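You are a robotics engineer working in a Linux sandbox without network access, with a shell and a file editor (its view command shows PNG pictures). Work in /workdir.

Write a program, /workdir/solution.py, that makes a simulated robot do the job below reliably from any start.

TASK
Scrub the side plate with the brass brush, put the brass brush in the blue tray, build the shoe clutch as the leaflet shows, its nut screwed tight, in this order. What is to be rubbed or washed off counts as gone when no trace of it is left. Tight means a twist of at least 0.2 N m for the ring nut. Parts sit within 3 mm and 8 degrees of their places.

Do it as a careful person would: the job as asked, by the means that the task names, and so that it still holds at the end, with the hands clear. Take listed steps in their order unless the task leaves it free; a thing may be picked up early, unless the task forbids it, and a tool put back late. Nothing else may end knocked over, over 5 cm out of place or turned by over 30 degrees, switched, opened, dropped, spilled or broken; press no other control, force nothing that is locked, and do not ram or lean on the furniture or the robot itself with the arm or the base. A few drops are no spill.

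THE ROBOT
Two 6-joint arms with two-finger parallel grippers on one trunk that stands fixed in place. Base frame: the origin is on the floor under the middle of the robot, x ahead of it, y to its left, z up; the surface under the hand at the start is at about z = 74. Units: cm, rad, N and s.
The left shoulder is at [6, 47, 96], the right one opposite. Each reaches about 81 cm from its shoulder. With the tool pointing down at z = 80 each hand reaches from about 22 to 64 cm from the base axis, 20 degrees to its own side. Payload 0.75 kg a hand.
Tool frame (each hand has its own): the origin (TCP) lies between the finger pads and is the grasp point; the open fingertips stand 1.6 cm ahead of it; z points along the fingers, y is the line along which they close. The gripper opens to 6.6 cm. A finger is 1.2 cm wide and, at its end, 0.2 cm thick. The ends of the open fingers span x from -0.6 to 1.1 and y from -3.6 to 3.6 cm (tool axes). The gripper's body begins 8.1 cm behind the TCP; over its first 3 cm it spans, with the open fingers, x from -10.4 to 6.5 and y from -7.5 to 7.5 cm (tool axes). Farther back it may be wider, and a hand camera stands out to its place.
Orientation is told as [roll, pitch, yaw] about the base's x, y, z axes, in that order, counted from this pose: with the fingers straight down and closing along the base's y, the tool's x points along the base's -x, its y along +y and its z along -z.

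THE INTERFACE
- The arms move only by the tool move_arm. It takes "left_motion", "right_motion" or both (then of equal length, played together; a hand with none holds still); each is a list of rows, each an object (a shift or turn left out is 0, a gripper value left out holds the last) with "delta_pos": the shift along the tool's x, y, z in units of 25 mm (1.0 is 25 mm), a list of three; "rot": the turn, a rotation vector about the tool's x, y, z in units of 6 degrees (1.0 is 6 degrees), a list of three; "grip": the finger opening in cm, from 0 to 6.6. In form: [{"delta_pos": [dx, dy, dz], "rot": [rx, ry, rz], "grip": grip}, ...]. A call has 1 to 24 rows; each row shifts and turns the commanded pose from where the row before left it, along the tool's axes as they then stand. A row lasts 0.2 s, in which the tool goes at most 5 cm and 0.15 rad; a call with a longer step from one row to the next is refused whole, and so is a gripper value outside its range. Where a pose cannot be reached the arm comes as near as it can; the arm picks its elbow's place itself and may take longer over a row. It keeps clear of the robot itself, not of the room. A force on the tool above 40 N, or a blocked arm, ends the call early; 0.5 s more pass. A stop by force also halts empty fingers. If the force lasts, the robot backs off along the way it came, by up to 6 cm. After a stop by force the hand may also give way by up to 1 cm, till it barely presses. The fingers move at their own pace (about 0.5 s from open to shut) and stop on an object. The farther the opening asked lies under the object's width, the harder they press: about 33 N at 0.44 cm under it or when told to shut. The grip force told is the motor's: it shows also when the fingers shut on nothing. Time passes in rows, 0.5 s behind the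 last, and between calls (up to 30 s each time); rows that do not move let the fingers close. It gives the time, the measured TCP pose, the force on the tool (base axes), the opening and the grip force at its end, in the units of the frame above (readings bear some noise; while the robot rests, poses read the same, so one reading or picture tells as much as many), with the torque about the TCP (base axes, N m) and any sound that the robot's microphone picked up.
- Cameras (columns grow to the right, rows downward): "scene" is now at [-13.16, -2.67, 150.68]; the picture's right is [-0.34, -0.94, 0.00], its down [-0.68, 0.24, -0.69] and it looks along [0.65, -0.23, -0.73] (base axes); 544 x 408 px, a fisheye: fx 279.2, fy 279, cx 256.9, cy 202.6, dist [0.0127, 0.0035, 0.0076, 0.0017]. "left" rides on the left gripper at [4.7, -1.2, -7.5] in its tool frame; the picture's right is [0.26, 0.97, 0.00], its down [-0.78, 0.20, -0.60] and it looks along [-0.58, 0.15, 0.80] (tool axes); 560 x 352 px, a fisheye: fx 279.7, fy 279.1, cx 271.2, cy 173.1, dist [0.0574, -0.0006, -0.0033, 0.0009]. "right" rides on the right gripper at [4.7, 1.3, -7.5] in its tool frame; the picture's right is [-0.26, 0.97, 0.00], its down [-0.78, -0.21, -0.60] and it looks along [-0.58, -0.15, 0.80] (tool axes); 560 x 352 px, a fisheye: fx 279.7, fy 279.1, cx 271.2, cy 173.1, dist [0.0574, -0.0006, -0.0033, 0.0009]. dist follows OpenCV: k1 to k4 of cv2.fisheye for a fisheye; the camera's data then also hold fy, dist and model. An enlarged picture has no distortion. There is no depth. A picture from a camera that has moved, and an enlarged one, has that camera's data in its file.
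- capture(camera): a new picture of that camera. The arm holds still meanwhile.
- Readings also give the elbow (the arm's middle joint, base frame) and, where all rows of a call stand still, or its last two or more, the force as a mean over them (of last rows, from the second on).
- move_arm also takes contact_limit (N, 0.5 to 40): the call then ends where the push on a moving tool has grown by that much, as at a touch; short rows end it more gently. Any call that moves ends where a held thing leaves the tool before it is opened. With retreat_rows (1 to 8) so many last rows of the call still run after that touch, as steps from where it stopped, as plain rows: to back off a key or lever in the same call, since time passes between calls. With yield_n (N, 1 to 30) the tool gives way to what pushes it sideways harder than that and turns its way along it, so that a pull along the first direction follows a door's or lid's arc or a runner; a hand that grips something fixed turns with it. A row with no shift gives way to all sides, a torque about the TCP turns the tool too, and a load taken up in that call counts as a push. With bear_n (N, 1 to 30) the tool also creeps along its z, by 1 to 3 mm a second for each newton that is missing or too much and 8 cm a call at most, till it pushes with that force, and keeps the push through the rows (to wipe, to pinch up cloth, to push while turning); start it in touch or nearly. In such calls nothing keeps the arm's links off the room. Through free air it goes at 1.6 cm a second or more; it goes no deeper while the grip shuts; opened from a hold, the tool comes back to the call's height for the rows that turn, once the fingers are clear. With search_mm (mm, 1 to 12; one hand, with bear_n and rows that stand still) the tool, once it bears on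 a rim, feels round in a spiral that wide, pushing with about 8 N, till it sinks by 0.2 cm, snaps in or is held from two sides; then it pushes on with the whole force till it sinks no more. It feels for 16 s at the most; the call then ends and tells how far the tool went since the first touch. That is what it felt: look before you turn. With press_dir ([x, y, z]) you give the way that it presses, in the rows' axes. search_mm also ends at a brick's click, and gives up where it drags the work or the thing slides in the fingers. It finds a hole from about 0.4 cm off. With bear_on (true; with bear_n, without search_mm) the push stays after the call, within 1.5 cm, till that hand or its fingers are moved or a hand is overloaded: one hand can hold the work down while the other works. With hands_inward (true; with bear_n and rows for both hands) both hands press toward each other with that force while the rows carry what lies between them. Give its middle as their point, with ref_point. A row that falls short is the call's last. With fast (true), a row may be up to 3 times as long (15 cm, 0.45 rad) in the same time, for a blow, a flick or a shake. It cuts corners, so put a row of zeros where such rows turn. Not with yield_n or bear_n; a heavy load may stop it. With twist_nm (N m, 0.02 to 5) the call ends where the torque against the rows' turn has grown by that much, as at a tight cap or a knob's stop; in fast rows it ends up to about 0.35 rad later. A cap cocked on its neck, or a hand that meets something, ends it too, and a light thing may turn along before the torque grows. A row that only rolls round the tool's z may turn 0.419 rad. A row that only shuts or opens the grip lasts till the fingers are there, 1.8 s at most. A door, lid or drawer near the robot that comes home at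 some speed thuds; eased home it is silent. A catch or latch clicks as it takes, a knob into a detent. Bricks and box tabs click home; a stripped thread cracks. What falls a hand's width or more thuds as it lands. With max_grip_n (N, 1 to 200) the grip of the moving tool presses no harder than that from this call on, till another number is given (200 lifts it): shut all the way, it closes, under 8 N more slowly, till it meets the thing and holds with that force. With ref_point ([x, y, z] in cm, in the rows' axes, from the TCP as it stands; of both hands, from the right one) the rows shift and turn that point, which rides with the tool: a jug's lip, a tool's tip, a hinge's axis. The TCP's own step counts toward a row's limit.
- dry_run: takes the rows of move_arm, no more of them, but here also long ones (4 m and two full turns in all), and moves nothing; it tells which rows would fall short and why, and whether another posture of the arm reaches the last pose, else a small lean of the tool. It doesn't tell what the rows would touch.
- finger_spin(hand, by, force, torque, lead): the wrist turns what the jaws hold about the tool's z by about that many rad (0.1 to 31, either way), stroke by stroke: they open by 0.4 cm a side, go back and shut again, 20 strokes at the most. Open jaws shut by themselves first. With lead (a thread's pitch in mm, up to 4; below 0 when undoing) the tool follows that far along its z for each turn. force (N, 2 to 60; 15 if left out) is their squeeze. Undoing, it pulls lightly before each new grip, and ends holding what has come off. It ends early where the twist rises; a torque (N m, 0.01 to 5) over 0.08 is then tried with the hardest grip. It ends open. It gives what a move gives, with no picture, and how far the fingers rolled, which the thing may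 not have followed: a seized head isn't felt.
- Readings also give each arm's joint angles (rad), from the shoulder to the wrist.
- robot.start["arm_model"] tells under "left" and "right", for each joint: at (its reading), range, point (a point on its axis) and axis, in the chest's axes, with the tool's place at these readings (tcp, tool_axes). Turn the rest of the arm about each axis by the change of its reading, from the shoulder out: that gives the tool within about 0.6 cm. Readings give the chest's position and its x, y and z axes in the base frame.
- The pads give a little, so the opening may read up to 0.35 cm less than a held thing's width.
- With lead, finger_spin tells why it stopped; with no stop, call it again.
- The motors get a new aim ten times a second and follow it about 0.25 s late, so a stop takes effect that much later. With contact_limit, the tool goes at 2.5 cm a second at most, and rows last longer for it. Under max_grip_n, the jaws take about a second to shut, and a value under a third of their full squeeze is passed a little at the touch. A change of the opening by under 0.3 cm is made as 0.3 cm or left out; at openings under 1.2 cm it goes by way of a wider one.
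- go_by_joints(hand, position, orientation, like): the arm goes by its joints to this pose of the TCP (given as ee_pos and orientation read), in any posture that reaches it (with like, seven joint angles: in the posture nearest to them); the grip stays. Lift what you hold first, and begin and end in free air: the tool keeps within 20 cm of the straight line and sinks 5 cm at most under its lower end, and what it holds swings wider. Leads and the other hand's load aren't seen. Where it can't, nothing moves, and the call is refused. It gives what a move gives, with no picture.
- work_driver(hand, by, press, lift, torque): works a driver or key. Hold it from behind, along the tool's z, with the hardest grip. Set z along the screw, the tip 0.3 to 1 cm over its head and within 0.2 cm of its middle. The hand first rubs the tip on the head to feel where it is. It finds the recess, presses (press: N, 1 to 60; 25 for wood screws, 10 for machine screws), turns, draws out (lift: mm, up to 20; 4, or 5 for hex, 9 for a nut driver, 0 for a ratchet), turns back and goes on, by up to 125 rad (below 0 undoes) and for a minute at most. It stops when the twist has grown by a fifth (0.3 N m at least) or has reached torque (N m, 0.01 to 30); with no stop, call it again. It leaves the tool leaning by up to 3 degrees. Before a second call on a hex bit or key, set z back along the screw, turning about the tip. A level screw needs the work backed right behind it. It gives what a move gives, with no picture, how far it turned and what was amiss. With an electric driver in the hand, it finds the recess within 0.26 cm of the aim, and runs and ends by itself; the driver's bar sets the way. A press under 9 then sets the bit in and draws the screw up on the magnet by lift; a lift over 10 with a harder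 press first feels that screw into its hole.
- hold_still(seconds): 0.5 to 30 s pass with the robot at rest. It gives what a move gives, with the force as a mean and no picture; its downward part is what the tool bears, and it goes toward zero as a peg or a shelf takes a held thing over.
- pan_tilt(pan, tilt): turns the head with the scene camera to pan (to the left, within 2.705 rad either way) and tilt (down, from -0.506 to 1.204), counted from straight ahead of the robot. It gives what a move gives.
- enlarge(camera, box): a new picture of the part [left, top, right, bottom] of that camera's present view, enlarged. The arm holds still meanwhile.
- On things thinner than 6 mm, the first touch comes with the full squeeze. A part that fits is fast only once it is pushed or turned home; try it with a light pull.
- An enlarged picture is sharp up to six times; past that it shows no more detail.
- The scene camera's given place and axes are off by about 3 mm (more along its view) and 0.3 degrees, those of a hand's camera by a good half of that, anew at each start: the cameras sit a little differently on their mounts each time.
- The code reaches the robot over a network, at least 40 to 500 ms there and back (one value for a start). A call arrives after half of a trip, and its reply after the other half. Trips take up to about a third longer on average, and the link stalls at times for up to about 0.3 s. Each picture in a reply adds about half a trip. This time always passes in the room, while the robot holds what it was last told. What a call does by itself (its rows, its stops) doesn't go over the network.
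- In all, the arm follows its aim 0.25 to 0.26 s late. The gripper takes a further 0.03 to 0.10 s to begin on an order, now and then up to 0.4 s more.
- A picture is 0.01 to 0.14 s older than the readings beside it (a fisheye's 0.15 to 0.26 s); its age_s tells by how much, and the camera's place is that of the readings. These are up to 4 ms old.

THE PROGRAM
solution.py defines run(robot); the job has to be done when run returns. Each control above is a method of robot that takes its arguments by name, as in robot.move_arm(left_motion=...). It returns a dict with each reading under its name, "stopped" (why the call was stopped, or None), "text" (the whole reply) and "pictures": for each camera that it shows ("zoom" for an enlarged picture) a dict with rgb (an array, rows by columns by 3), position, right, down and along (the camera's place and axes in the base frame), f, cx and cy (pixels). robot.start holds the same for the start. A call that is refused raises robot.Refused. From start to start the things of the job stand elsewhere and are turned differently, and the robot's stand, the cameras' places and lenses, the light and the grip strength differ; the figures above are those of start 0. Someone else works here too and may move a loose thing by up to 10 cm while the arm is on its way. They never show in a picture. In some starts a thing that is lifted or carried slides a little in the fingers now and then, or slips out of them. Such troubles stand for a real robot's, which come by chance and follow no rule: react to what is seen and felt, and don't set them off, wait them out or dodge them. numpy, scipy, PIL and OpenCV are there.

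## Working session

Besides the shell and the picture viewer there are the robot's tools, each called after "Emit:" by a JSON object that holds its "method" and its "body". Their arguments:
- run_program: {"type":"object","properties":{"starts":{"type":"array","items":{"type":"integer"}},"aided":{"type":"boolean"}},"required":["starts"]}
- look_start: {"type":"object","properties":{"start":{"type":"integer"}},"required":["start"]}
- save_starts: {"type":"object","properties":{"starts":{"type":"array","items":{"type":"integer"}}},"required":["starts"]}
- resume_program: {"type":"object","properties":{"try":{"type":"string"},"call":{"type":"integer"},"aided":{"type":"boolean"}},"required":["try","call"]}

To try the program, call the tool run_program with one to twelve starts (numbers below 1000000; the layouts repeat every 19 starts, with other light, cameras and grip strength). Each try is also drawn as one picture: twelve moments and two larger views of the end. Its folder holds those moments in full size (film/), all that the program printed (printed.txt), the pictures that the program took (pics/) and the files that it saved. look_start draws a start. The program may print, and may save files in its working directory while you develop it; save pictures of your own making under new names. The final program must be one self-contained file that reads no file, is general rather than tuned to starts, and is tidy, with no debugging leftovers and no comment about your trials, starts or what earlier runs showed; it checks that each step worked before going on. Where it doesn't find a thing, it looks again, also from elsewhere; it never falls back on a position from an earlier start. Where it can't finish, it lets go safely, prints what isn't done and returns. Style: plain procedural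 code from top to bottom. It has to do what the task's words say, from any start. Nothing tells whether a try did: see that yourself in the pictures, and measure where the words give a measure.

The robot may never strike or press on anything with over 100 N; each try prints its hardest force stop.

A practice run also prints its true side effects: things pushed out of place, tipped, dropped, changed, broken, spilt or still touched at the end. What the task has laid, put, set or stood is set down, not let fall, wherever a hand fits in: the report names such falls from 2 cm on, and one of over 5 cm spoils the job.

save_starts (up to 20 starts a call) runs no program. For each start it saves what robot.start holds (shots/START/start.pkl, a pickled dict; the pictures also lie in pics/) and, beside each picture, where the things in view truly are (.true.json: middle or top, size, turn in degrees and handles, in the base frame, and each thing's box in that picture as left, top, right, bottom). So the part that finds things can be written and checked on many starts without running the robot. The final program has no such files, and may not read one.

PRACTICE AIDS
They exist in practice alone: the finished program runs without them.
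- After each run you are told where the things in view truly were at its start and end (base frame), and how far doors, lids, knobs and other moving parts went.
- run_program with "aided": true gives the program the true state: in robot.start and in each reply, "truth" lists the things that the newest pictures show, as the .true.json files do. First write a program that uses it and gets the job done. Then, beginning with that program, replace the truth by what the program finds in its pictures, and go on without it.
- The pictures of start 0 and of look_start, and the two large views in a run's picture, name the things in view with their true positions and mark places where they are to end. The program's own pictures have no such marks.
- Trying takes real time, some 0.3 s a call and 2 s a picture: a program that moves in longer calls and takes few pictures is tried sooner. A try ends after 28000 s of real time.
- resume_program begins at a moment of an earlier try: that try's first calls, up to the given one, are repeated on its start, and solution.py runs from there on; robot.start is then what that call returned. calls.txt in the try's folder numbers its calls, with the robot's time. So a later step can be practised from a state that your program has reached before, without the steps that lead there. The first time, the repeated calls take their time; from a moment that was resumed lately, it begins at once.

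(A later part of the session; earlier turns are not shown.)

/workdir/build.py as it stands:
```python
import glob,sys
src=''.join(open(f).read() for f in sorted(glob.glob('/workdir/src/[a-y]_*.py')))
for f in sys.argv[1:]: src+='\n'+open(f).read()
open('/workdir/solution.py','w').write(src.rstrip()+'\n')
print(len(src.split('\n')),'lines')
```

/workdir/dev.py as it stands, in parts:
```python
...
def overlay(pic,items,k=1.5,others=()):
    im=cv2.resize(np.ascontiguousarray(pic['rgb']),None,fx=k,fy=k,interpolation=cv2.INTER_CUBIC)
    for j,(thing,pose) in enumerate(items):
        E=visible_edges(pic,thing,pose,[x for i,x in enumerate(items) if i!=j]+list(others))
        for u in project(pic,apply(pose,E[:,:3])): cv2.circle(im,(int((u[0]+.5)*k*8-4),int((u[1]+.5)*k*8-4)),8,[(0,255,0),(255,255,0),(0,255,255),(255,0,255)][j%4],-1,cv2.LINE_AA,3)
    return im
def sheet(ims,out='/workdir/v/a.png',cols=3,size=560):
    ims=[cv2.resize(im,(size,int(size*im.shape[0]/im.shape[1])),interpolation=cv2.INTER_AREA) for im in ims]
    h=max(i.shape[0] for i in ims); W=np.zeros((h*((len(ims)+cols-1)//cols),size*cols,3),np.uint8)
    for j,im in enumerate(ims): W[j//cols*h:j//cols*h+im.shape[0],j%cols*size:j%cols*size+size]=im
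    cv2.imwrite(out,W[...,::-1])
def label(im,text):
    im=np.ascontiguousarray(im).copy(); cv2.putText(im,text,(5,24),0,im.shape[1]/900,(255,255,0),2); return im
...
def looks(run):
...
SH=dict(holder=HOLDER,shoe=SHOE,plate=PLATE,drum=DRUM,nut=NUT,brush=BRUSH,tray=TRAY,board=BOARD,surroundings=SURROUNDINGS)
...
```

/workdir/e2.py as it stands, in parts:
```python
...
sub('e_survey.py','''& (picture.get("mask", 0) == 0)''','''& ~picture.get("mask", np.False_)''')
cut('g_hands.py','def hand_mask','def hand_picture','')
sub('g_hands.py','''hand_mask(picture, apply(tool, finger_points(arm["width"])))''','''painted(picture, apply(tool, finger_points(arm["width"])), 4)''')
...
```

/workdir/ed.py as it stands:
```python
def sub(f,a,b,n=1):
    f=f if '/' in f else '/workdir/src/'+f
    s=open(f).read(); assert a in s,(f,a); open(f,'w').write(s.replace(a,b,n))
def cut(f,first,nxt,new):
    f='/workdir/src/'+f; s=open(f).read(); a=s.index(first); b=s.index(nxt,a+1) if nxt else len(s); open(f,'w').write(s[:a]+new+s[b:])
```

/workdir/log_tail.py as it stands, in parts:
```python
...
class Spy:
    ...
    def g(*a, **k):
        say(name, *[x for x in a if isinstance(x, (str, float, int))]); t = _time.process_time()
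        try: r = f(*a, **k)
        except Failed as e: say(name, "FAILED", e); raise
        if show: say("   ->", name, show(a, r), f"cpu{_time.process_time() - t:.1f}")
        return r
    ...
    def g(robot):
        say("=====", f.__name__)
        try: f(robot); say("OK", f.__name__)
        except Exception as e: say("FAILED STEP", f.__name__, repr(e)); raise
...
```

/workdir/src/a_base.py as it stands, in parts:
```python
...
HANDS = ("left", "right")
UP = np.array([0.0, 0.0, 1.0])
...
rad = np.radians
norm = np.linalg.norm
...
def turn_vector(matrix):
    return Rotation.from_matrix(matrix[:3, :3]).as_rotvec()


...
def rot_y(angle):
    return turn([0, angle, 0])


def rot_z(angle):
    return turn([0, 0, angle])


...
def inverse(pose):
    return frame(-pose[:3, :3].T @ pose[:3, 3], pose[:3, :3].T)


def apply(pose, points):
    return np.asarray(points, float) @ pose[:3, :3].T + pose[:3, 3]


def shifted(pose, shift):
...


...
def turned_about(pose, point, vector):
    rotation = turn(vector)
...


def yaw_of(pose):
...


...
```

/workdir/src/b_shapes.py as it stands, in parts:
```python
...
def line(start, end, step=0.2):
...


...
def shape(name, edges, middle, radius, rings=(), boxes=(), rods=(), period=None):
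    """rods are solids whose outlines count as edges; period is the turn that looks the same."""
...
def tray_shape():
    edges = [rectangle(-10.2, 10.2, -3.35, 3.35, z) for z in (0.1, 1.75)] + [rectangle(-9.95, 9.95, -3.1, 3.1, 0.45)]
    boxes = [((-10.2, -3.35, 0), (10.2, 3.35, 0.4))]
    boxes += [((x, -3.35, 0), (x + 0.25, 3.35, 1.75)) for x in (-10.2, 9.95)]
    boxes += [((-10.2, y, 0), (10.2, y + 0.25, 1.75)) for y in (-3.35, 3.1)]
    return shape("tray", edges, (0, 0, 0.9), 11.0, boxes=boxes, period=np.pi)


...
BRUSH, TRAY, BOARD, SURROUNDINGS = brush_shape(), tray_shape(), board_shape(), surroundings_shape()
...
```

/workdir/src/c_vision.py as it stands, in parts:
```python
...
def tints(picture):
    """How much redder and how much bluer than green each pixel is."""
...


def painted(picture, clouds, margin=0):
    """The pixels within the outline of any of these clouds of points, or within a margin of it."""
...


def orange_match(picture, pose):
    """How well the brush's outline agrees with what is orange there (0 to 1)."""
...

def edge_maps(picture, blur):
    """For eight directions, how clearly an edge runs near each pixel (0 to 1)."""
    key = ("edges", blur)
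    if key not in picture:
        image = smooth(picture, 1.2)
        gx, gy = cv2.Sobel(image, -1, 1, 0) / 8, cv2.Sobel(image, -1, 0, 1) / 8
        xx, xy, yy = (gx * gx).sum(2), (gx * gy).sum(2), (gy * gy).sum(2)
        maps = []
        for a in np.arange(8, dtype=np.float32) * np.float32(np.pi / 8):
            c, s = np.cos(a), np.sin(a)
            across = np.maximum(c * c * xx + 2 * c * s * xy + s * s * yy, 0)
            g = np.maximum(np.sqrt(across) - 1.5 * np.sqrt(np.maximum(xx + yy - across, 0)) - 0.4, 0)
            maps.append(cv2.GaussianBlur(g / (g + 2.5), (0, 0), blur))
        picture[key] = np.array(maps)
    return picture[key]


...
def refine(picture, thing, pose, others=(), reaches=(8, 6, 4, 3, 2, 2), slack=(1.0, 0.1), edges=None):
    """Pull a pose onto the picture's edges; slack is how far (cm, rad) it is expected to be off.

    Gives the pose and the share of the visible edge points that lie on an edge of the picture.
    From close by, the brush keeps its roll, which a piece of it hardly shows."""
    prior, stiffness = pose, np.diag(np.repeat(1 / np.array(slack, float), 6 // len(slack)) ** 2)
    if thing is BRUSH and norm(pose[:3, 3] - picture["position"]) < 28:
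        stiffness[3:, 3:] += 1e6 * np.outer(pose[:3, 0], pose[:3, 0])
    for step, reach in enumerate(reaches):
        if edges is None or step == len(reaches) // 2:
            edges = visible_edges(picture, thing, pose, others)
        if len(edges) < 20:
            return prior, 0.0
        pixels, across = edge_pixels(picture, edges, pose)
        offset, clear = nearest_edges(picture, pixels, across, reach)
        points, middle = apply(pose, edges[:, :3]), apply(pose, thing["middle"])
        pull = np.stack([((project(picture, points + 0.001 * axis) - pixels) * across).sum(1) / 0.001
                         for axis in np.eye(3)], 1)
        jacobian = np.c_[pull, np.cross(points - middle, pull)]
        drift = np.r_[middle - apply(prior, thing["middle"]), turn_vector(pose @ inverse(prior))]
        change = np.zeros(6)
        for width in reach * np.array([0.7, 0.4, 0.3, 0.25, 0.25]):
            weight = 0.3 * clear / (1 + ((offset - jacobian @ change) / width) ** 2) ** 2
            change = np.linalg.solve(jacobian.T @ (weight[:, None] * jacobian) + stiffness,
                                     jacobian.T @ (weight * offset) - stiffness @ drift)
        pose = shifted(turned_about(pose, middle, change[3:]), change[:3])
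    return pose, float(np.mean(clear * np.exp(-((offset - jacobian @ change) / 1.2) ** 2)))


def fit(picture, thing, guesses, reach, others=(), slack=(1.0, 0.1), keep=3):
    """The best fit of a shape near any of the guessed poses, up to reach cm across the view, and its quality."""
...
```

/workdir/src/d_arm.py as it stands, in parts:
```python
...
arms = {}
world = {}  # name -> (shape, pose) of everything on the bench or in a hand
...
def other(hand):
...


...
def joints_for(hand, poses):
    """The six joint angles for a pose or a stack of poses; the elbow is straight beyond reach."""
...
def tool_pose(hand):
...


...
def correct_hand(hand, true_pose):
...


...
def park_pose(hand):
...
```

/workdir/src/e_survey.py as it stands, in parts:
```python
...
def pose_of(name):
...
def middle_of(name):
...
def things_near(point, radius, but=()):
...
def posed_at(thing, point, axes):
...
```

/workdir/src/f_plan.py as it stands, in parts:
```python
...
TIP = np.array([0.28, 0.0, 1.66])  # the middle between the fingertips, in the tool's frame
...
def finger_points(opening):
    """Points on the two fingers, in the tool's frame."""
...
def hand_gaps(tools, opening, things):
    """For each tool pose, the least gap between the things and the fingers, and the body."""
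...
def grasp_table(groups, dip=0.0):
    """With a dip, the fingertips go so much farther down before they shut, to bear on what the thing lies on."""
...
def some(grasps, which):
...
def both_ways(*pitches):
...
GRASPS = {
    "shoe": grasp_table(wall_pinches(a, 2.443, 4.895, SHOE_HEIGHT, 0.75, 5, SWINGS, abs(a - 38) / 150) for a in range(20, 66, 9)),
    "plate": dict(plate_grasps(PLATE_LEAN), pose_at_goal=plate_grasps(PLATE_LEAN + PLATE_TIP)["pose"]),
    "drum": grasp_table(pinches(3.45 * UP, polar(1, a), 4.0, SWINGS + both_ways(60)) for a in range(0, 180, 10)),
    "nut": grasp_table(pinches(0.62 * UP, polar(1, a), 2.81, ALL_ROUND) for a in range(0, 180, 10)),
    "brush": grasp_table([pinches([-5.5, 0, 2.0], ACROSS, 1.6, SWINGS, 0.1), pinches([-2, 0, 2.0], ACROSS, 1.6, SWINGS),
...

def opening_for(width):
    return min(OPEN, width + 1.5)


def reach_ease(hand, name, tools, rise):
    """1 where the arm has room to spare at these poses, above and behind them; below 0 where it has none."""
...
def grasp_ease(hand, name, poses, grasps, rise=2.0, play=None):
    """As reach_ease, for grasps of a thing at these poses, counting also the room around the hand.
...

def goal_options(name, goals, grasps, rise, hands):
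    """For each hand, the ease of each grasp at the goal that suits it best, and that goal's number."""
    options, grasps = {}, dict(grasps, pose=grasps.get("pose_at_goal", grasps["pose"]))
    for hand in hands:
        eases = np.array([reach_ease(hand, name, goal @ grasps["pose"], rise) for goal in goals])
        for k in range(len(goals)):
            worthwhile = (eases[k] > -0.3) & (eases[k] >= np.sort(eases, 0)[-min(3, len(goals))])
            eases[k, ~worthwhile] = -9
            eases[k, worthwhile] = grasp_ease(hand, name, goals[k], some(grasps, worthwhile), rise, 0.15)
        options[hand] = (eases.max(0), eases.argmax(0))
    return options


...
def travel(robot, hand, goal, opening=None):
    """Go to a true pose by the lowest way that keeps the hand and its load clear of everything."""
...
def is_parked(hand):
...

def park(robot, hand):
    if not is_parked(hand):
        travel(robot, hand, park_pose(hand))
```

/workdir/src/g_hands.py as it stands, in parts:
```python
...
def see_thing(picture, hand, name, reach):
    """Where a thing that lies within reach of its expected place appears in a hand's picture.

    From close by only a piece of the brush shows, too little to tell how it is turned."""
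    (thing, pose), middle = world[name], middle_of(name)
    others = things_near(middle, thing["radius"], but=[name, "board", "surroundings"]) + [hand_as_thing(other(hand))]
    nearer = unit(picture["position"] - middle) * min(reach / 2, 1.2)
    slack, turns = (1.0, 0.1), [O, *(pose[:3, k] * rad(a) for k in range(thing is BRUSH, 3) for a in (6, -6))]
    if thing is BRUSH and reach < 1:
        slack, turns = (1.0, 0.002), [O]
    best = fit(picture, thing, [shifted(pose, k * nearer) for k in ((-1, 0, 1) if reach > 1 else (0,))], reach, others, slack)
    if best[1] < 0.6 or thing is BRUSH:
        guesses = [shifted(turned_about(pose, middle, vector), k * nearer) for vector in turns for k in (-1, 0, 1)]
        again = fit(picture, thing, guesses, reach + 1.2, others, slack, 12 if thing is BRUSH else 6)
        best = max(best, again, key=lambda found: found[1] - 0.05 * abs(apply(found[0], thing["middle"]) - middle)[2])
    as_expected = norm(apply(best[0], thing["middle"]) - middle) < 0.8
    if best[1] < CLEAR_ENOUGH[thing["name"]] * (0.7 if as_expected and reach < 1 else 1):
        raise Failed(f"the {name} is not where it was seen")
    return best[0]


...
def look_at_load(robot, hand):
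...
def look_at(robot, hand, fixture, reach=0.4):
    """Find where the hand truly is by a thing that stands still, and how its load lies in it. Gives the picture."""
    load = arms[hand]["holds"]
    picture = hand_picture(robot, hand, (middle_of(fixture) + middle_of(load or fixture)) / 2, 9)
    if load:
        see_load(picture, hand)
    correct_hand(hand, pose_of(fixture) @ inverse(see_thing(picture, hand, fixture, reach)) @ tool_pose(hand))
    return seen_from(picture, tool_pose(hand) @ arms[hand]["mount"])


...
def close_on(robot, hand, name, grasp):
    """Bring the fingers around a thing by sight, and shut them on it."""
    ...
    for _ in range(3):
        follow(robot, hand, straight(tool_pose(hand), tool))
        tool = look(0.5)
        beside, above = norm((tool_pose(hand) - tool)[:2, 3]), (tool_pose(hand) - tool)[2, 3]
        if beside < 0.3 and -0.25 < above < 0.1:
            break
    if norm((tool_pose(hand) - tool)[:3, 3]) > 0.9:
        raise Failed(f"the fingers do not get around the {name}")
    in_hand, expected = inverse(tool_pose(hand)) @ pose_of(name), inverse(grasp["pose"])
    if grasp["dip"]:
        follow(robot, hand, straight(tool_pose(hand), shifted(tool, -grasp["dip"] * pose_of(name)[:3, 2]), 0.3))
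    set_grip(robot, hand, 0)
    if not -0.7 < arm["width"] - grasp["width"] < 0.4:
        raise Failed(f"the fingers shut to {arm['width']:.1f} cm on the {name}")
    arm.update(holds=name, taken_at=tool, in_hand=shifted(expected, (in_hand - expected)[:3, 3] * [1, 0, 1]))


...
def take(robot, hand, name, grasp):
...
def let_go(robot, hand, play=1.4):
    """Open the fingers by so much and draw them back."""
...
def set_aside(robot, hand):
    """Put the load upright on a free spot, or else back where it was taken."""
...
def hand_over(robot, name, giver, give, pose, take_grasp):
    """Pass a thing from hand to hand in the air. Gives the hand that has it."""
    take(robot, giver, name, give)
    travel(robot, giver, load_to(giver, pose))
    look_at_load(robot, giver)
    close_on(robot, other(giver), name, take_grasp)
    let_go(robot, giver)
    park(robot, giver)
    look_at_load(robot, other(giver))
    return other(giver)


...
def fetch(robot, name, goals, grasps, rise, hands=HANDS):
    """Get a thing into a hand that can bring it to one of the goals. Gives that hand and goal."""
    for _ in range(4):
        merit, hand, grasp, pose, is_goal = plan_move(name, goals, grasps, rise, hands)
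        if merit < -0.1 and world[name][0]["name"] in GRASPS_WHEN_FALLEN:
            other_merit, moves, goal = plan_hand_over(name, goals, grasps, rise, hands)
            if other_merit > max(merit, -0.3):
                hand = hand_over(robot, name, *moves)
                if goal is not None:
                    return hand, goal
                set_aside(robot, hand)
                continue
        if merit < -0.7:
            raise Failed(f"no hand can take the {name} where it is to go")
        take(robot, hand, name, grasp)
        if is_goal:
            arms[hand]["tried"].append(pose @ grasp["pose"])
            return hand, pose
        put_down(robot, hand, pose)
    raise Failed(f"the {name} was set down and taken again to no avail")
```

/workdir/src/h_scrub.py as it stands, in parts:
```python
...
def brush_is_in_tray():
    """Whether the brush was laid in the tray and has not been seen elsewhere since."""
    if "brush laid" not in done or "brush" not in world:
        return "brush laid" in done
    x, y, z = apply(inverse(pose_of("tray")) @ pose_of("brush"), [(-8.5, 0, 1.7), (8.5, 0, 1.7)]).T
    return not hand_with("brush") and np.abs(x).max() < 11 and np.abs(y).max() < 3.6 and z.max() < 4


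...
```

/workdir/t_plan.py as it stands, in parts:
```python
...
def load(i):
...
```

```bash
cd /workdir && cp -r src src_bak7 && cat > /tmp/e1.py <<'EOF'
from ed import *
sub('f_plan.py','''def opening_for(width):''','''def leaning(grasps, rolls):
    """The same grasps with the hand leaning across the brush; as the fingers shut, the brush rolls into line."""
    groups = [[(turned_about(pose, apply(pose, TIP) + 0.2 * UP, [rad(roll), 0, 0]), width, cost + abs(roll) / 100)
               for pose, width, cost in zip(grasps["pose"], grasps["width"], grasps["cost"])] for roll in rolls]
    return dict(grasp_table(groups), held=np.vstack([grasps["pose"]] * len(rolls)))


LEANING_BRUSH_GRASPS = leaning(GRASPS["brush"], both_ways(14, 22, 30))


def opening_for(width):''')
sub('g_hands.py','''inverse(tool_pose(hand)) @ pose_of(name), inverse(grasp["pose"])
''','''inverse(tool_pose(hand)) @ pose_of(name), inverse(grasp["pose"])
    slide = (in_hand - expected)[:3, 3] * [1, 0, 1]
''')
sub('g_hands.py','''in_hand=shifted(expected, (in_hand - expected)[:3, 3] * [1, 0, 1]))''','''in_hand=shifted(inverse(grasp.get("held", grasp["pose"])), slide))''')
sub('g_hands.py','''        if merit < -0.7:
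''','''        if merit < -0.1 and name == "brush":
            other_merit, other_hand, other_grasp = best_grasp(name, LEANING_BRUSH_GRASPS)
            if other_merit > merit:
                take(robot, other_hand, name, other_grasp)
                set_aside(robot, other_hand)
                continue
        if merit < -0.7:
''')
sub('f_plan.py','''def goal_options(''','''def best_grasp(name, grasps):
    """The merit, hand and grasp that suit a thing best as it lies."""
    merits = np.array([grasp_ease(hand, name, pose_of(name), grasps) - grasps["cost"] for hand in HANDS])
    side, k = np.unravel_index(merits.argmax(), merits.shape)
    return merits.max(), HANDS[side], some(grasps, k)


def goal_options(''')
# twist sanity
sub('g_hands.py','''    correct_hand(hand, pose_of(fixture) @ inverse(see_thing(picture, hand, fixture, reach)) @ tool_pose(hand))
    return''','''    seen = see_thing(picture, hand, fixture, reach)
    if fixture == "plate":
        seen = turned_about(seen, seen[:3, 3], (yaw_of(pose_of(fixture)) - yaw_of(seen)) * UP)
    correct_hand(hand, pose_of(fixture) @ inverse(seen) @ tool_pose(hand))
    return''')
sub('g_hands.py','''    close_on(robot, other(giver), name, take_grasp)
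    let_go(robot, giver)
    park(robot, giver)
    look_at_load(robot, other(giver))
    return other(giver)
''','''    taker = other(giver)
    own_error = {key: arms[taker][key] for key in ("offset", "twist")}
    close_on(robot, taker, name, take_grasp)
    let_go(robot, giver)
    park(robot, giver)
    arms[taker].update(own_error)
    look_at_load(robot, taker)
    return taker
''')
sub('f_plan.py','''def park(robot, hand):
    if not is_parked(hand):
        travel(robot, hand, park_pose(hand))
''','''def park(robot, hand):
    """Take a hand out of the way, and forget an error of its arm that is too large to be true."""
    if not is_parked(hand):
        travel(robot, hand, park_pose(hand))
    if norm(turn_vector(arms[hand]["twist"])) > rad(9) or norm(arms[hand]["offset"]) > 3:
        correct_hand(hand, arms[hand]["read"])
''')
EOF
python3 /tmp/e1.py && cat > t_l9.py <<'EOF'
import sys; sys.argv=['x']
from t_plan import *
load(9)
for label_,B in (('survey',pose_of('brush')),('true',posed_at(BRUSH,np.array([63.9,-9.2,76.6]),rot_z(rad(-88))@rot_y(rad(-5.5))))):
    world['brush']=(BRUSH,B); g=LEANING_BRUSH_GRASPS
    print(label_,middle_of('brush'),pose_of('board')[:3,3])
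    for h in HANDS:
        T=B@g['pose']; r=reach_ease(h,'brush',T,2.0); e=grasp_ease(h,'brush',B,g); f,b=hand_gaps(T,3.1,things_near(O,np.inf,but=['brush']))
        for k in np.argsort(g['cost']-e)[:5]: print(h,f"x{apply(g['pose'][k],TIP)[0]:.1f} p{np.degrees(np.arccos(-T[k,2,2])):.0f} roll {np.degrees(turn_vector(g['pose'][k]@inverse(g['held'][k])))[0]:.0f} reach {r[k]:.2f} ease {e[k]:.2f} cost {g['cost'][k]:.2f} fing {f[k]:.1f} body {b[k]:.1f}",joints_for(h,T[k]))
    print(best_grasp('brush',g)[:2])
EOF
python3 t_l9.py
```

```text
survey [64.89 -9.81 75.65] [48.58 -7.85 75.2 ]
left x-2.1 p10 roll -14 reach -1.52 ease -1.52 cost 0.15 fing -2.3 body -6.5 [-0.73  1.56  0.   -0.08  1.74 -2.25]
left x-2.0 p14 roll -14 reach -1.55 ease -1.55 cost 0.14 fing -2.3 body -6.5 [-0.69  1.56  0.   -0.24  1.61  0.91]
left x-2.0 p14 roll -14 reach -1.56 ease -1.56 cost 0.14 fing -2.3 body -6.5 [-0.68  1.57  0.   -0.24  1.61 -2.22]
left x-2.1 p18 roll 14 reach -1.61 ease -1.61 cost 0.15 fing -0.4 body -1.2 [-0.81  1.57  0.    0.26  1.39 -2.44]
left x-2.1 p10 roll -14 reach -1.52 ease -1.52 cost 0.25 fing -2.3 body -6.5 [-0.73  1.56  0.   -0.08  1.74  0.89]
right x6.2 p26 roll 22 reach 0.28 ease -0.03 cost 0.48 fing -0.0 body 0.5 [ 0.55  1.29  0.59 -0.24  0.87 -0.97]
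right x6.2 p26 roll 22 reach 0.33 ease -0.03 cost 0.58 fing -0.0 body 0.4 [ 0.54  1.27  0.62 -0.24  0.85  2.17]
right x6.3 p28 roll 22 reach -0.33 ease -0.33 cost 0.47 fing -0.1 body 0.7 [ 0.6   1.44  0.28 -0.43  1.15  2.28]
right x-2.5 p49 roll 22 reach -0.32 ease -0.32 cost 0.48 fing -0.9 body -2.1 [0.43 1.44 0.49 0.89 0.74 1.22]
right x-5.9 p43 roll 30 reach -0.33 ease -0.33 cost 0.50 fing -1.2 body -0.4 [ 0.57  1.44  0.44  0.37  0.57 -1.48]
(np.float64(-0.5101414531848719), 'right')
true [63.9 -9.2 76.6] [48.58 -7.85 75.2 ]
left x-2.0 p15 roll 14 reach -1.41 ease -1.41 cost 0.14 fing 0.4 body -0.8 [-0.79  1.55  0.    0.12  1.36  0.73]
left x-2.0 p15 roll 14 reach -1.42 ease -1.42 cost 0.14 fing 0.4 body -0.8 [-0.78  1.55  0.    0.12  1.35 -2.41]
left x-2.0 p15 roll -14 reach -1.43 ease -1.43 cost 0.14 fing -1.6 body -6.1 [-0.69  1.55  0.   -0.23  1.71  0.84]
left x-2.1 p15 roll 14 reach -1.42 ease -1.42 cost 0.15 fing 0.4 body -1.0 [-0.82  1.55  0.    0.26  1.52 -2.47]
left x-2.0 p15 roll -14 reach -1.44 ease -1.44 cost 0.14 fing -1.6 body -6.1 [-0.69  1.55  0.   -0.23  1.71 -2.3 ]
right x6.2 p30 roll 30 reach 0.72 ease 0.72 cost 0.56 fing 0.3 body 1.2 [ 0.54  1.18  0.81 -0.21  0.64 -1.01]
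right x6.2 p30 roll 30 reach 0.76 ease 0.76 cost 0.66 fing 0.3 body 1.7 [ 0.53  1.18  0.83 -0.21  0.63  2.13]
right x6.1 p34 roll 30 reach 0.93 ease 0.66 cost 0.59 fing 0.2 body 1.1 [ 0.47  1.15  0.92  0.23  0.5  -1.44]
right x6.1 p34 roll 30 reach 0.93 ease 0.55 cost 0.69 fing 0.2 body 1.0 [0.46 1.14 0.92 0.24 0.5  1.68]
right x6.3 p30 roll 30 reach 0.39 ease 0.39 cost 0.55 fing 0.1 body 1.0 [ 0.6   1.27  0.65 -0.46  0.87  2.35]
(np.float64(0.15605860919967585), 'right')
```

```bash
cd /workdir && grep -n "orange_match" -r src *.py | cut -c1-150; for r in runs/01[01]_*; do grep -H "fit tray" $r/log.txt | head -4 | cut -c1-150; done
```

```text
src/c_vision.py:61:def orange_match(picture, pose):
src/c_vision.py:187:        return pose, 0.4 * quality + 0.6 * orange_match(picture, pose) ** 2 if thing is BRUSH else quality
e2.py:36:def orange_match(picture, pose):
e2.py:57:        fine = [(pose, 0.4 * quality + 0.6 * orange_match(picture, pose) ** 2) for pose, quality in fine]
solution.py:333:def orange_match(picture, pose):
solution.py:459:        return pose, 0.4 * quality + 0.6 * orange_match(picture, pose) ** 2 if thing is BRUSH else quality
t_b9.py:3:om=dev.orange_match; rf=dev.refine; last=[0]
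runs/010_start1/log.txt:[125 223]     fit tray q0.26 d [ 0.25  0.55 -0.14] r [ 0.4  0.6 -0.9] 3
runs/010_start1/log.txt:[125 223]     fit tray q0.58 d [-0.35 -0.29 -0.16] r [ 7.2 -8.9 -4.5] 21
runs/010_start11/log.txt:[126 211]     fit tray q0.27 d [-0.7  -0.7  -0.02] r [-1.5  1.8  0.5] 3
runs/010_start11/log.txt:[126 211]     fit tray q0.33 d [-0.53 -1.43 -0.48] r [ 7.3  0.6 11.7] 21
runs/010_start11/log.txt:[157 251]     fit tray q0.35 d [-0.98 -0.96 -1.31] r [-1.3 -0.5 -1.6] 3
runs/010_start11/log.txt:[157 251]     fit tray q0.45 d [ 0.04  0.89 -0.57] r [-6.2  0.6 11.3] 21
runs/010_start13/log.txt:[109 197]     fit tray q0.70 d [-0.37  0.41  0.13] r [-2.  -3.7 -0.8] 3
runs/010_start14/log.txt:[147 297]     fit tray q0.85 d [ 0.66 -0.27  0.16] r [ 6.4 -0.2 -0. ] 3
runs/010_start16/log.txt:[127 222]     fit tray q0.85 d [ 0.27 -0.35  0.49] r [ 6.3 -0.1  0.5] 3
runs/010_start17/log.txt:[128 213]     fit tray q0.75 d [ 0.34 -0.17  0.54] r [-3.6 -0.7 -1.2] 3
runs/010_start3/log.txt:[108 178]     fit tray q0.73 d [ 0.2  -0.4   0.28] r [ 4.2 -0.6  0.6] 3
runs/010_start4/log.txt:[128 229]     fit tray q0.65 d [-0.76  0.42 -0.55] r [-2.2 -2.7 -0.3] 3
runs/010_start6/log.txt:[176 286]     fit tray q0.68 d [-0.03  0.15  0.21] r [-4.8 -0.9 -0.1] 3
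runs/010_start7/log.txt:[184 340]     fit tray q0.70 d [0.73 0.17 0.16] r [-3.8 -0.6  0.8] 3
runs/010_start8/log.txt:[124 225]     fit tray q0.74 d [-0.08 -0.05 -0.51] r [-3.1  0.1  0.2] 3
```

```bash
cd /workdir && cat > /tmp/e2.py <<'EOF'
from ed import *
cut('c_vision.py','def orange_match','def edge_maps','''def colour_match(picture, thing, pose):
    """How well the outline of the brush or the tray agrees with what has its colour there (0 to 1)."""
    red, blue = tints(picture)
    hulls = apply(pose, thing["hulls"])
    near = painted(picture, hulls, 20 if thing is BRUSH else 60) & ~picture.get("mask", np.False_)
    sheen = (picture["rgb"][..., 0] > 200) & (red > 0.1) & (blue < -0.3 * red) & (blue > -0.9 * red)
    coloured = sheen | (red > 0.42) & (blue < -0.2) if thing is BRUSH else (red < -0.15) & (blue > 0.25)
    inside, coloured = painted(picture, hulls)[near], coloured[near]
    return (inside & coloured).sum() / max((inside | coloured).sum(), 1)


''')
sub('c_vision.py','0.6 * orange_match(picture, pose) ** 2 if thing is BRUSH else quality','0.6 * colour_match(picture, thing, pose) ** 2 if "hulls" in thing else quality')
sub('b_shapes.py','''    return shape("tray", edges, (0, 0, 0.9), 11.0, boxes=boxes, period=np.pi)''','''    hulls = np.array([list(itertools.product((-10.2, 10.2), (-3.35, 3.35), (0, 1.75)))])
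    return dict(shape("tray", edges, (0, 0, 0.9), 11.0, boxes=boxes, period=np.pi), hulls=hulls)''')
sub('g_hands.py','''    best = fit(picture, thing, [shifted(pose, k * nearer) for k in ((-1, 0, 1) if reach > 1 else (0,))], reach, others, slack)
    if best[1] < 0.6 or thing is BRUSH:
        guesses = [shifted(turned_about(pose, middle, vector), k * nearer) for vector in turns for k in (-1, 0, 1)]
        again = fit(picture, thing, guesses, reach + 1.2, others, slack, 12 if thing is BRUSH else 6)
''','''    best = fit(picture, thing, [shifted(pose, k * nearer) for k in ((-1, 0, 1) if reach > 1 else (0,))], reach, others, slack)
    if best[1] < 0.6 or "hulls" in thing:
        guesses = [shifted(turned_about(pose, middle, vector), k * nearer) for vector in turns for k in (-1, 0, 1)]
        again = fit(picture, thing, guesses, reach + 1.2, others, slack, 12 if "hulls" in thing else 6)
''')
sub('g_hands.py','''for k in range(thing is BRUSH, 3) for a''','''for k in range("hulls" in thing, 3) for a''')
EOF
python3 /tmp/e2.py && cat > t_tray.py <<'EOF'
from dev import *
import dev
ims=[]
for run in sys.argv[1:]:
    L=looks(run)
    for n,r in L.items():
        if r['camera']!='scene' and any(f[0]=='tray' for f in r['fits']):
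            st=r['state']; world.clear(); world.update({k:(SH[t],p) for k,(t,p) in st['world'].items()}); arms.clear(); arms.update(st['arms']); h=r['camera']
            pic=r['pic']; pic['mask']=painted(pic,apply(tool_pose(h),finger_points(arms[h]['width'])),4)
            t=time.time(); F=[]; f0=fit
            def fit_(*a,**k):
                x=f0(*a,**k); F.append(round(x[1],2)); return x
            dev.fit=fit_
            try: P=see_thing(pic,h,'tray',2.0)
            except Failed as e: print(run,n,e); P=pose_of('tray')
            dev.fit=f0
            T=pose_of('tray')@inverse(P)@tool_pose(h); rd=arms[h]['read']
            print(run,n,F,'d',apply(inverse(pose_of('tray')),P[:3,3]),'r',np.degrees(turn_vector(inverse(pose_of('tray'))@P)).round(1),'twist',np.degrees(turn_vector(arms[h]['twist'])).round(1),'>',np.degrees(turn_vector(T@inverse(rd))).round(1),'off',T[:3,3]-rd[:3,3],f'{time.time()-t:.1f}s')
            ims.append(label(overlay(pic,[(TRAY,P)]),f'{run} {n}'))
sheet(ims,cols=4,size=450)
EOF
python3 t_tray.py 010_start1 010_start11 010_start13 010_start14 010_start16 010_start17 010_start3 010_start4 010_start6 010_start7 010_start8
```

```text
010_start1 125 [np.float64(0.32), np.float64(0.51)] d [0.21 0.08 0.87] r [ -7.5   8.7 -10.4] twist [  1.8   0.1 -15.1] > [-6.7  7.9 -4.8] off [ 0.77  1.14 -0.04] 0.5s
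010_start11 126 [np.float64(0.29), np.float64(0.36)] d [-0.64 -1.17  0.12] r [-0.6 -1.6  8.5] twist [-4.   2.4 21.4] > [-2.9  4.2 13. ] off [-0.19  0.54 -0.22] 0.4s
010_start11 157 [np.float64(0.39), np.float64(0.52)] d [ 0.53  0.93 -0.73] r [-1.4  2.2 10.8] twist [-4.   2.4 21.4] > [-2.8  0.3 10.6] off [-1.97  0.51  0.53] 0.5s
010_start13 109 [np.float64(0.5), np.float64(0.53)] d [-0.14  0.37  0.15] r [-2.1 -3.7 -0.8] twist [ 3.9 -2.5  1.2] > [6.  1.2 1.8] off [ 1.05  0.96 -0.16] 0.4s
010_start14 147 [np.float64(0.49), np.float64(0.5)] d [-0.53  0.13  0.24] r [-6.5  1.7  0.8] twist [-3.6 -1.2  1.1] > [-10.1   0.6   0.4] off [-0.43  0.64 -0.3 ] 0.4s
010_start16 127 [np.float64(0.55), np.float64(0.55)] d [0.16 0.25 0.51] r [-6.4  0.2  0.5] twist [ 0.2 -2.4 -2.7] > [-6.2 -2.3 -3.1] off [ 0.08  0.12 -0.48] 0.5s
010_start17 128 [np.float64(0.55), np.float64(0.61)] d [ 0.31 -0.01  0.13] r [ 8.7 -1.5 -0.5] twist [-1.7  0.1 -4. ] > [-10.5   1.3  -3.4] off [0.16 1.09 0.04] 0.4s
010_start3 108 [np.float64(0.54), np.float64(0.59)] d [-0.03 -0.29 -0.42] r [-1.8 -1.   0.7] twist [ 1.7 -1.7 -2. ] > [ 3.4 -0.7 -2.8] off [0.19 0.45 0.34] 0.4s
010_start4 128 [np.float64(0.46), np.float64(0.52)] d [ 0.1  -0.43 -0.06] r [ 4.6  3.3 -0.4] twist [ 2.7 -5.1  0.4] > [ 7.3 -1.8  0.5] off [ 1.21 -1.13 -0.17] 0.4s
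010_start6 176 [np.float64(0.65), np.float64(0.66)] d [-0.16 -0.07 -0.06] r [-1.5  1.   0.1] twist [ 0.4 -0.9 -0.5] > [-1.2  0.1 -0.7] off [-0.17  0.18  0.38] 0.5s
010_start7 184 [np.float64(0.43), np.float64(0.46)] d [-0.78 -0.39  0.26] r [-10.9   0.4   0.5] twist [ 2.2  1.1 -3.3] > [-8.7  1.2 -3.9] off [-0.06  1.58 -0.05] 0.5s
010_start8 124 [np.float64(0.53), np.float64(0.55)] d [-0.18 -0.1  -0.18] r [0.4 0.9 0.9] twist [-1.8  1.2  3.7] > [-2.2  0.3  2.8] off [-0.25  0.09  0.21] 0.5s
```

View /workdir/v/a.png

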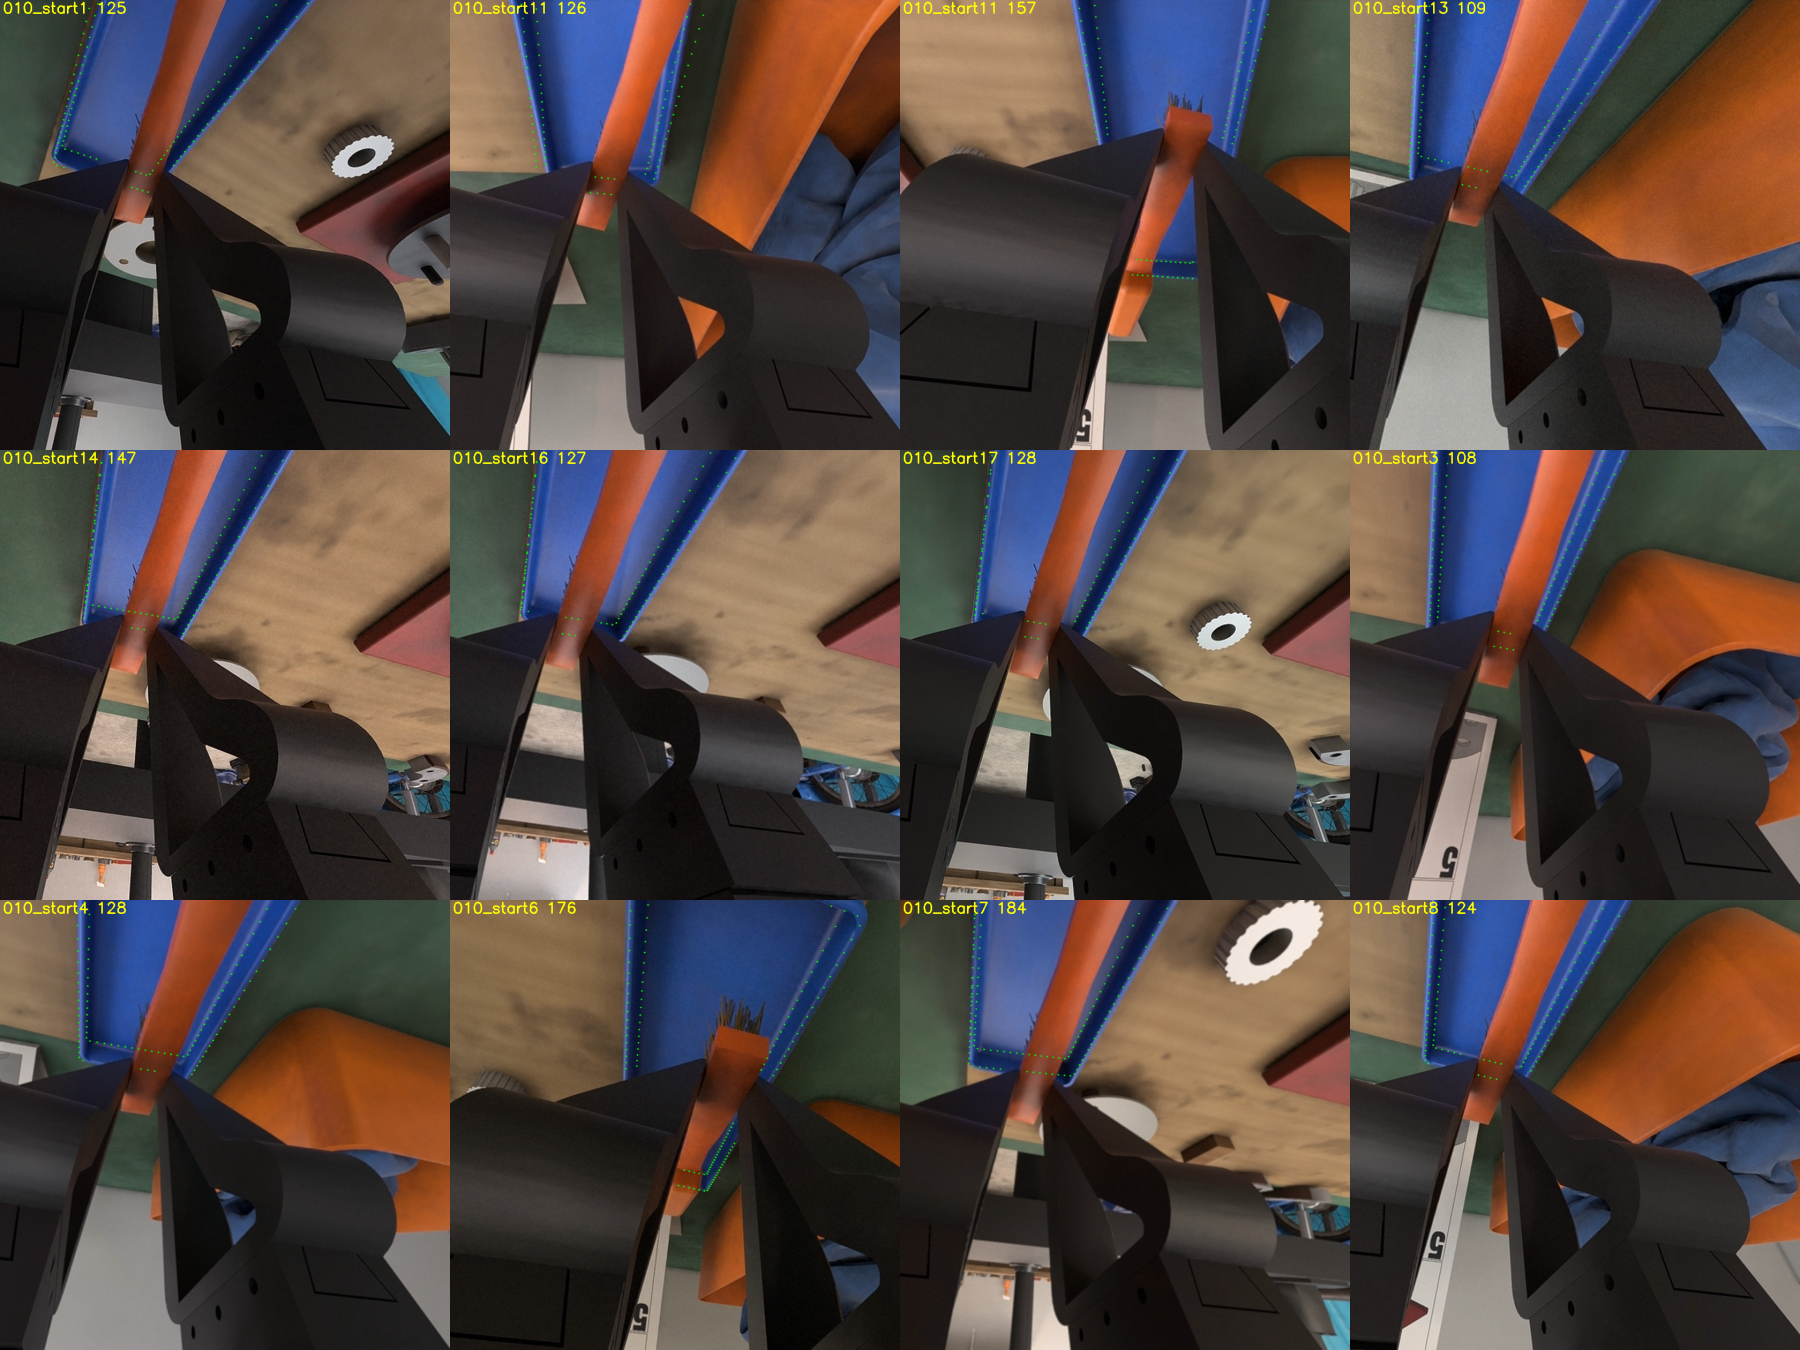

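```bash
cd /workdir && cat > /tmp/e3.py <<'EOF'
from ed import *
cut('c_vision.py','def colour_match','def edge_maps','''def colour_match(picture, thing, pose):
    """How well the outline of the brush or the tray agrees with what has its colour there (0 to 1)."""
    red, blue = tints(picture)
    hulls = apply(pose, thing["hulls"])
    near = painted(picture, hulls, 20) & ~picture.get("mask", np.False_)
    sheen = (picture["rgb"][..., 0] > 200) & (red > 0.1) & (blue < -0.3 * red) & (blue > -0.9 * red)
    coloured = sheen | (red > 0.42) & (blue < -0.2)
    if thing is TRAY:
        near, coloured = near & (red < 0.3), (red < -0.15) & (blue > 0.25)
    inside, coloured = painted(picture, hulls)[near], coloured[near]
    return (inside & coloured).sum() / max((inside | coloured).sum(), 1)


''')
sub('c_vision.py','''From close by, the brush keeps its roll, which a piece of it hardly shows."""''','''From close by, the brush and the tray keep their roll, which a piece of them hardly shows."""''')
sub('c_vision.py','''if thing is BRUSH and norm(pose''','''if "hulls" in thing and norm(pose''')
sub('h_scrub.py','''np.abs(x).max() < 11 and np.abs(y).max() < 3.6 and z.max() < 4''','''np.abs(x).max() < 10.4 and np.abs(y).max() < 3.3 and z.max() < 3.6''')
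EOF
python3 /tmp/e3.py && python3 t_tray.py 010_start1 010_start11 010_start13 010_start14 010_start16 010_start17 010_start3 010_start4 010_start6 010_start7 010_start8; grep -h "survey" runs/010_start{3,4,6,7,8,13,14,16,17}/log.txt | grep -- "->" | grep -o "'tray': ([^)]*)\|'brush': ([^)]*)" | paste - - | uniq | head -40
```

```text
010_start1 125 [np.float64(0.49), np.float64(0.62)] d [0.13 0.14 0.13] r [ 0.1  1.5 -9.1] twist [  1.8   0.1 -15.1] > [ 1.7  1.7 -5.9] off [-0.11  0.34  0.07] 0.4s
010_start11 126 [np.float64(0.46), np.float64(0.6)] d [-0.94 -1.33 -0.5 ] r [ 0.  -1.  10.6] twist [-4.   2.4 21.4] > [-3.6  3.8 10.9] off [0.1  0.49 0.45] 0.4s
010_start11 157 [np.float64(0.52), np.float64(0.71)] d [ 0.05  0.88 -0.63] r [-0.1  1.2 11.1] twist [-4.   2.4 21.4] > [-3.9  1.6 10.3] off [-1.34  0.66  0.56] 0.5s
010_start13 109 [np.float64(0.71), np.float64(0.72)] d [-0.16  0.41  0.1 ] r [-0.  -3.4 -0.8] twist [ 3.9 -2.5  1.2] > [3.9 0.9 1.8] off [ 1.06  1.15 -0.07] 0.4s
010_start14 147 [np.float64(0.59), np.float64(0.62)] d [ 0.13  0.5  -0.48] r [0.  1.2 0. ] twist [-3.6 -1.2  1.1] > [-3.6  0.1  1.1] off [0.17 0.06 0.45] 0.5s
010_start16 127 [np.float64(0.67), np.float64(0.66)] d [-0.72  0.28  0.49] r [-0.   0.6  0.3] twist [ 0.2 -2.4 -2.7] > [ 0.2 -1.8 -3. ] off [-0.77 -0.58 -0.3 ] 0.4s
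010_start17 128 [np.float64(0.71), np.float64(0.71)] d [ 0.47 -0.36 -0.61] r [ 0.   0.1 -1.6] twist [-1.7  0.1 -4. ] > [-1.7 -0.  -2.4] off [-0.2   0.26  0.68] 0.4s
010_start3 108 [np.float64(0.78), np.float64(0.8)] d [-0.04 -0.28 -0.45] r [ 0.  -0.3  0.7] twist [ 1.7 -1.7 -2. ] > [ 1.6 -1.4 -2.7] off [0.12 0.67 0.43] 0.4s
010_start4 128 [np.float64(0.74), np.float64(0.76)] d [ 0.25 -0.22  0.4 ] r [0.  2.3 0.1] twist [ 2.7 -5.1  0.4] > [ 2.7 -2.9  0.2] off [ 1.22 -0.45 -0.5 ] 0.4s
010_start6 176 [np.float64(0.74), np.float64(0.79)] d [-0.17 -0.06  0.  ] r [-0.   1.1  0.1] twist [ 0.4 -0.9 -0.5] > [ 0.4  0.2 -0.7] off [-0.17  0.    0.34] 0.5s
010_start7 184 [np.float64(0.54), np.float64(0.56)] d [-0.18 -0.11  0.1 ] r [-0.  -0.6  0.4] twist [ 2.2  1.1 -3.3] > [ 2.2  0.5 -3.7] off [0.42 0.48 0.06] 0.5s
010_start8 124 [np.float64(0.78), np.float64(0.8)] d [-0.21 -0.1  -0.17] r [-0.   0.8  0.9] twist [-1.8  1.2  3.7] > [-1.7  0.4  2.8] off [-0.21  0.04  0.19] 0.4s
'tray': ([53.3, 30.9, 76.1], 0)	'brush': ([37.3, 6.4, 77.3], 3)
'tray': ([53.1, 31.0, 76.1], 0)	'brush': ([53.3, 30.7, 77.1], 7)
'tray': ([53.1, 31.0, 76.1], 0)	'brush': ([53.2, 30.6, 77.2], 7)
'tray': ([53.1, 31.0, 76.1], 0)	'brush': ([53.2, 30.6, 77.1], 7)
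'tray': ([53.1, 31.0, 76.1], 0)	'brush': ([53.2, 30.6, 77.2], 7)
'tray': ([53.1, 31.0, 76.1], 0)	'brush': ([53.2, 30.7, 77.1], 7)
'tray': ([53.1, 31.0, 76.1], 0)	'brush': ([53.2, 30.6, 77.2], 7)
'tray': ([53.1, 31.0, 76.1], 0)	'brush': ([53.3, 30.6, 77.1], 7)
'tray': ([53.1, 31.0, 76.1], 0)	'brush': ([53.3, 30.7, 77.1], 7)
'tray': ([53.1, 31.0, 76.1], 0)	'brush': ([53.3, 30.6, 77.1], 7)
'tray': ([53.1, 31.0, 76.1], 0)	'brush': ([53.3, 30.7, 77.1], 7)
'tray': ([53.1, 31.0, 76.1], 0)	'brush': ([53.3, 30.6, 77.2], 7)
'tray': ([53.1, 30.9, 76.1], 0)	'brush': ([53.3, 30.6, 77.1], 7)
'tray': ([53.6, 25.6, 76.1], 0)	'brush': ([37.7, -20.1, 76.1], 4)
'tray': ([53.6, 25.6, 76.1], 0)	'brush': ([51.8, 25.4, 77.9], 5)
'tray': ([53.6, 25.6, 76.1], 0)	'brush': ([51.8, 25.6, 77.5], 2)
'tray': ([53.7, 25.6, 76.1], 0)	'brush': ([51.8, 25.6, 77.4], 3)
'tray': ([53.6, 25.6, 76.1], 0)	'brush': ([51.9, 25.6, 77.5], 2)
'tray': ([53.6, 25.6, 76.1], 0)	'brush': ([51.9, 25.5, 77.5], 2)
'tray': ([53.6, 25.6, 76.1], 0)	'brush': ([51.9, 25.6, 77.5], 2)
'tray': ([53.6, 25.6, 76.1], 0)	'brush': ([51.9, 25.5, 77.5], 2)
'tray': ([53.6, 25.6, 76.1], 0)	'brush': ([51.9, 25.6, 77.5], 2)
'tray': ([53.6, 25.6, 76.1], 0)	'brush': ([51.9, 25.5, 77.5], 2)
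'tray': ([53.6, 25.6, 76.1], 0)	'brush': ([51.9, 25.6, 77.5], 2)
'tray': ([53.6, 25.6, 76.1], 0)	'brush': ([51.9, 25.5, 77.5], 2)
'tray': ([53.6, 25.6, 76.1], 0)	'brush': ([51.9, 25.6, 77.5], 2)
'tray': ([58.3, 15.3, 76.1], 0)	'brush': ([39.7, -6.1, 77.1], 5)
'tray': ([58.3, 15.2, 76.1], 0)	'brush': ([41.7, 23.3, 75.8], 9)
'tray': ([58.4, 15.3, 76.1], 0)	'brush': ([58.4, 15.3, 77.2], 5)
'tray': ([58.3, 15.3, 76.1], 0)	'brush': ([58.4, 15.2, 77.2], 5)
'tray': ([58.4, 15.3, 76.1], 0)	'brush': ([58.4, 15.2, 77.2], 5)
'tray': ([58.3, 15.2, 76.1], 0)	'brush': ([58.4, 15.2, 77.2], 4)
'tray': ([58.3, 15.2, 76.1], 0)	'brush': ([58.4, 15.2, 77.2], 5)
'tray': ([58.3, 15.2, 76.1], 0)	'brush': ([58.3, 15.2, 77.2], 4)
'tray': ([58.4, 15.3, 76.1], 0)	'brush': ([58.5, 15.2, 77.2], 5)
'tray': ([58.4, 15.2, 76.1], 0)	'brush': ([58.5, 15.2, 77.2], 5)
'tray': ([58.4, 15.2, 76.1], 0)	'brush': ([58.4, 15.2, 77.2], 5)
'tray': ([58.9, 15.5, 76.1], 0)	'brush': ([58.7, 15.4, 77.2], 5)
'tray': ([60.2, 16.0, 76.1], 0)	'brush': ([58.3, 15.4, 78.1], 6)
'tray': ([60.2, 16.0, 76.1], 0)	'brush': ([58.3, 15.4, 78.2], 6)
```

```bash
cd /workdir && python3 -c "
from ed import *
sub('h_scrub.py','np.abs(x).max() < 10.4','np.abs(x).max() < 10.05')" && python3 build.py log_tail.py && (for i in 0 15 9; do timeout 280 python3 fake.py $i 2>&1 | tail -8 | cut -c1-200; done > /tmp/fa.txt & for i in 14 2 18; do timeout 280 python3 fake.py $i 2>&1 | tail -8| cut -c1-200; done > /tmp/fb.txt; wait; cat /tmp/fa.txt /tmp/fb.txt)
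```

```text
2247 lines
Not sure: the nut is down on the drum, but the twist was not felt to grow enough.
The job is done.
sim 818 calls 492 pics 182 cpu 21 real min 41
Not sure: the nut is down on the drum, but the twist was not felt to grow enough.
The job is done.
sim 897 calls 545 pics 196 cpu 26 real min 45
Trouble: the brush was set down and taken again to no avail
Trouble: the brush was set down and taken again to no avail
Trouble: the brush was set down and taken again to no avail
Trouble: the brush was set down and taken again to no avail
Trouble: the brush was set down and taken again to no avail
Trouble: the brush was set down and taken again to no avail
Not done: scrubbing the side plate, putting the brush in the tray, fitting the parts, screwing the nut tight.
sim 1440 calls 1089 pics 402 cpu 92 real min 78
Not sure: the nut is down on the drum, but the twist was not felt to grow enough.
The job is done.
sim 850 calls 498 pics 180 cpu 25 real min 42
Not sure: the nut is down on the drum, but the twist was not felt to grow enough.
The job is done.
sim 891 calls 518 pics 187 cpu 26 real min 44
Not sure: the nut is down on the drum, but the twist was not felt to grow enough.
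The job is done.
sim 837 calls 517 pics 186 cpu 20 real min 42
```

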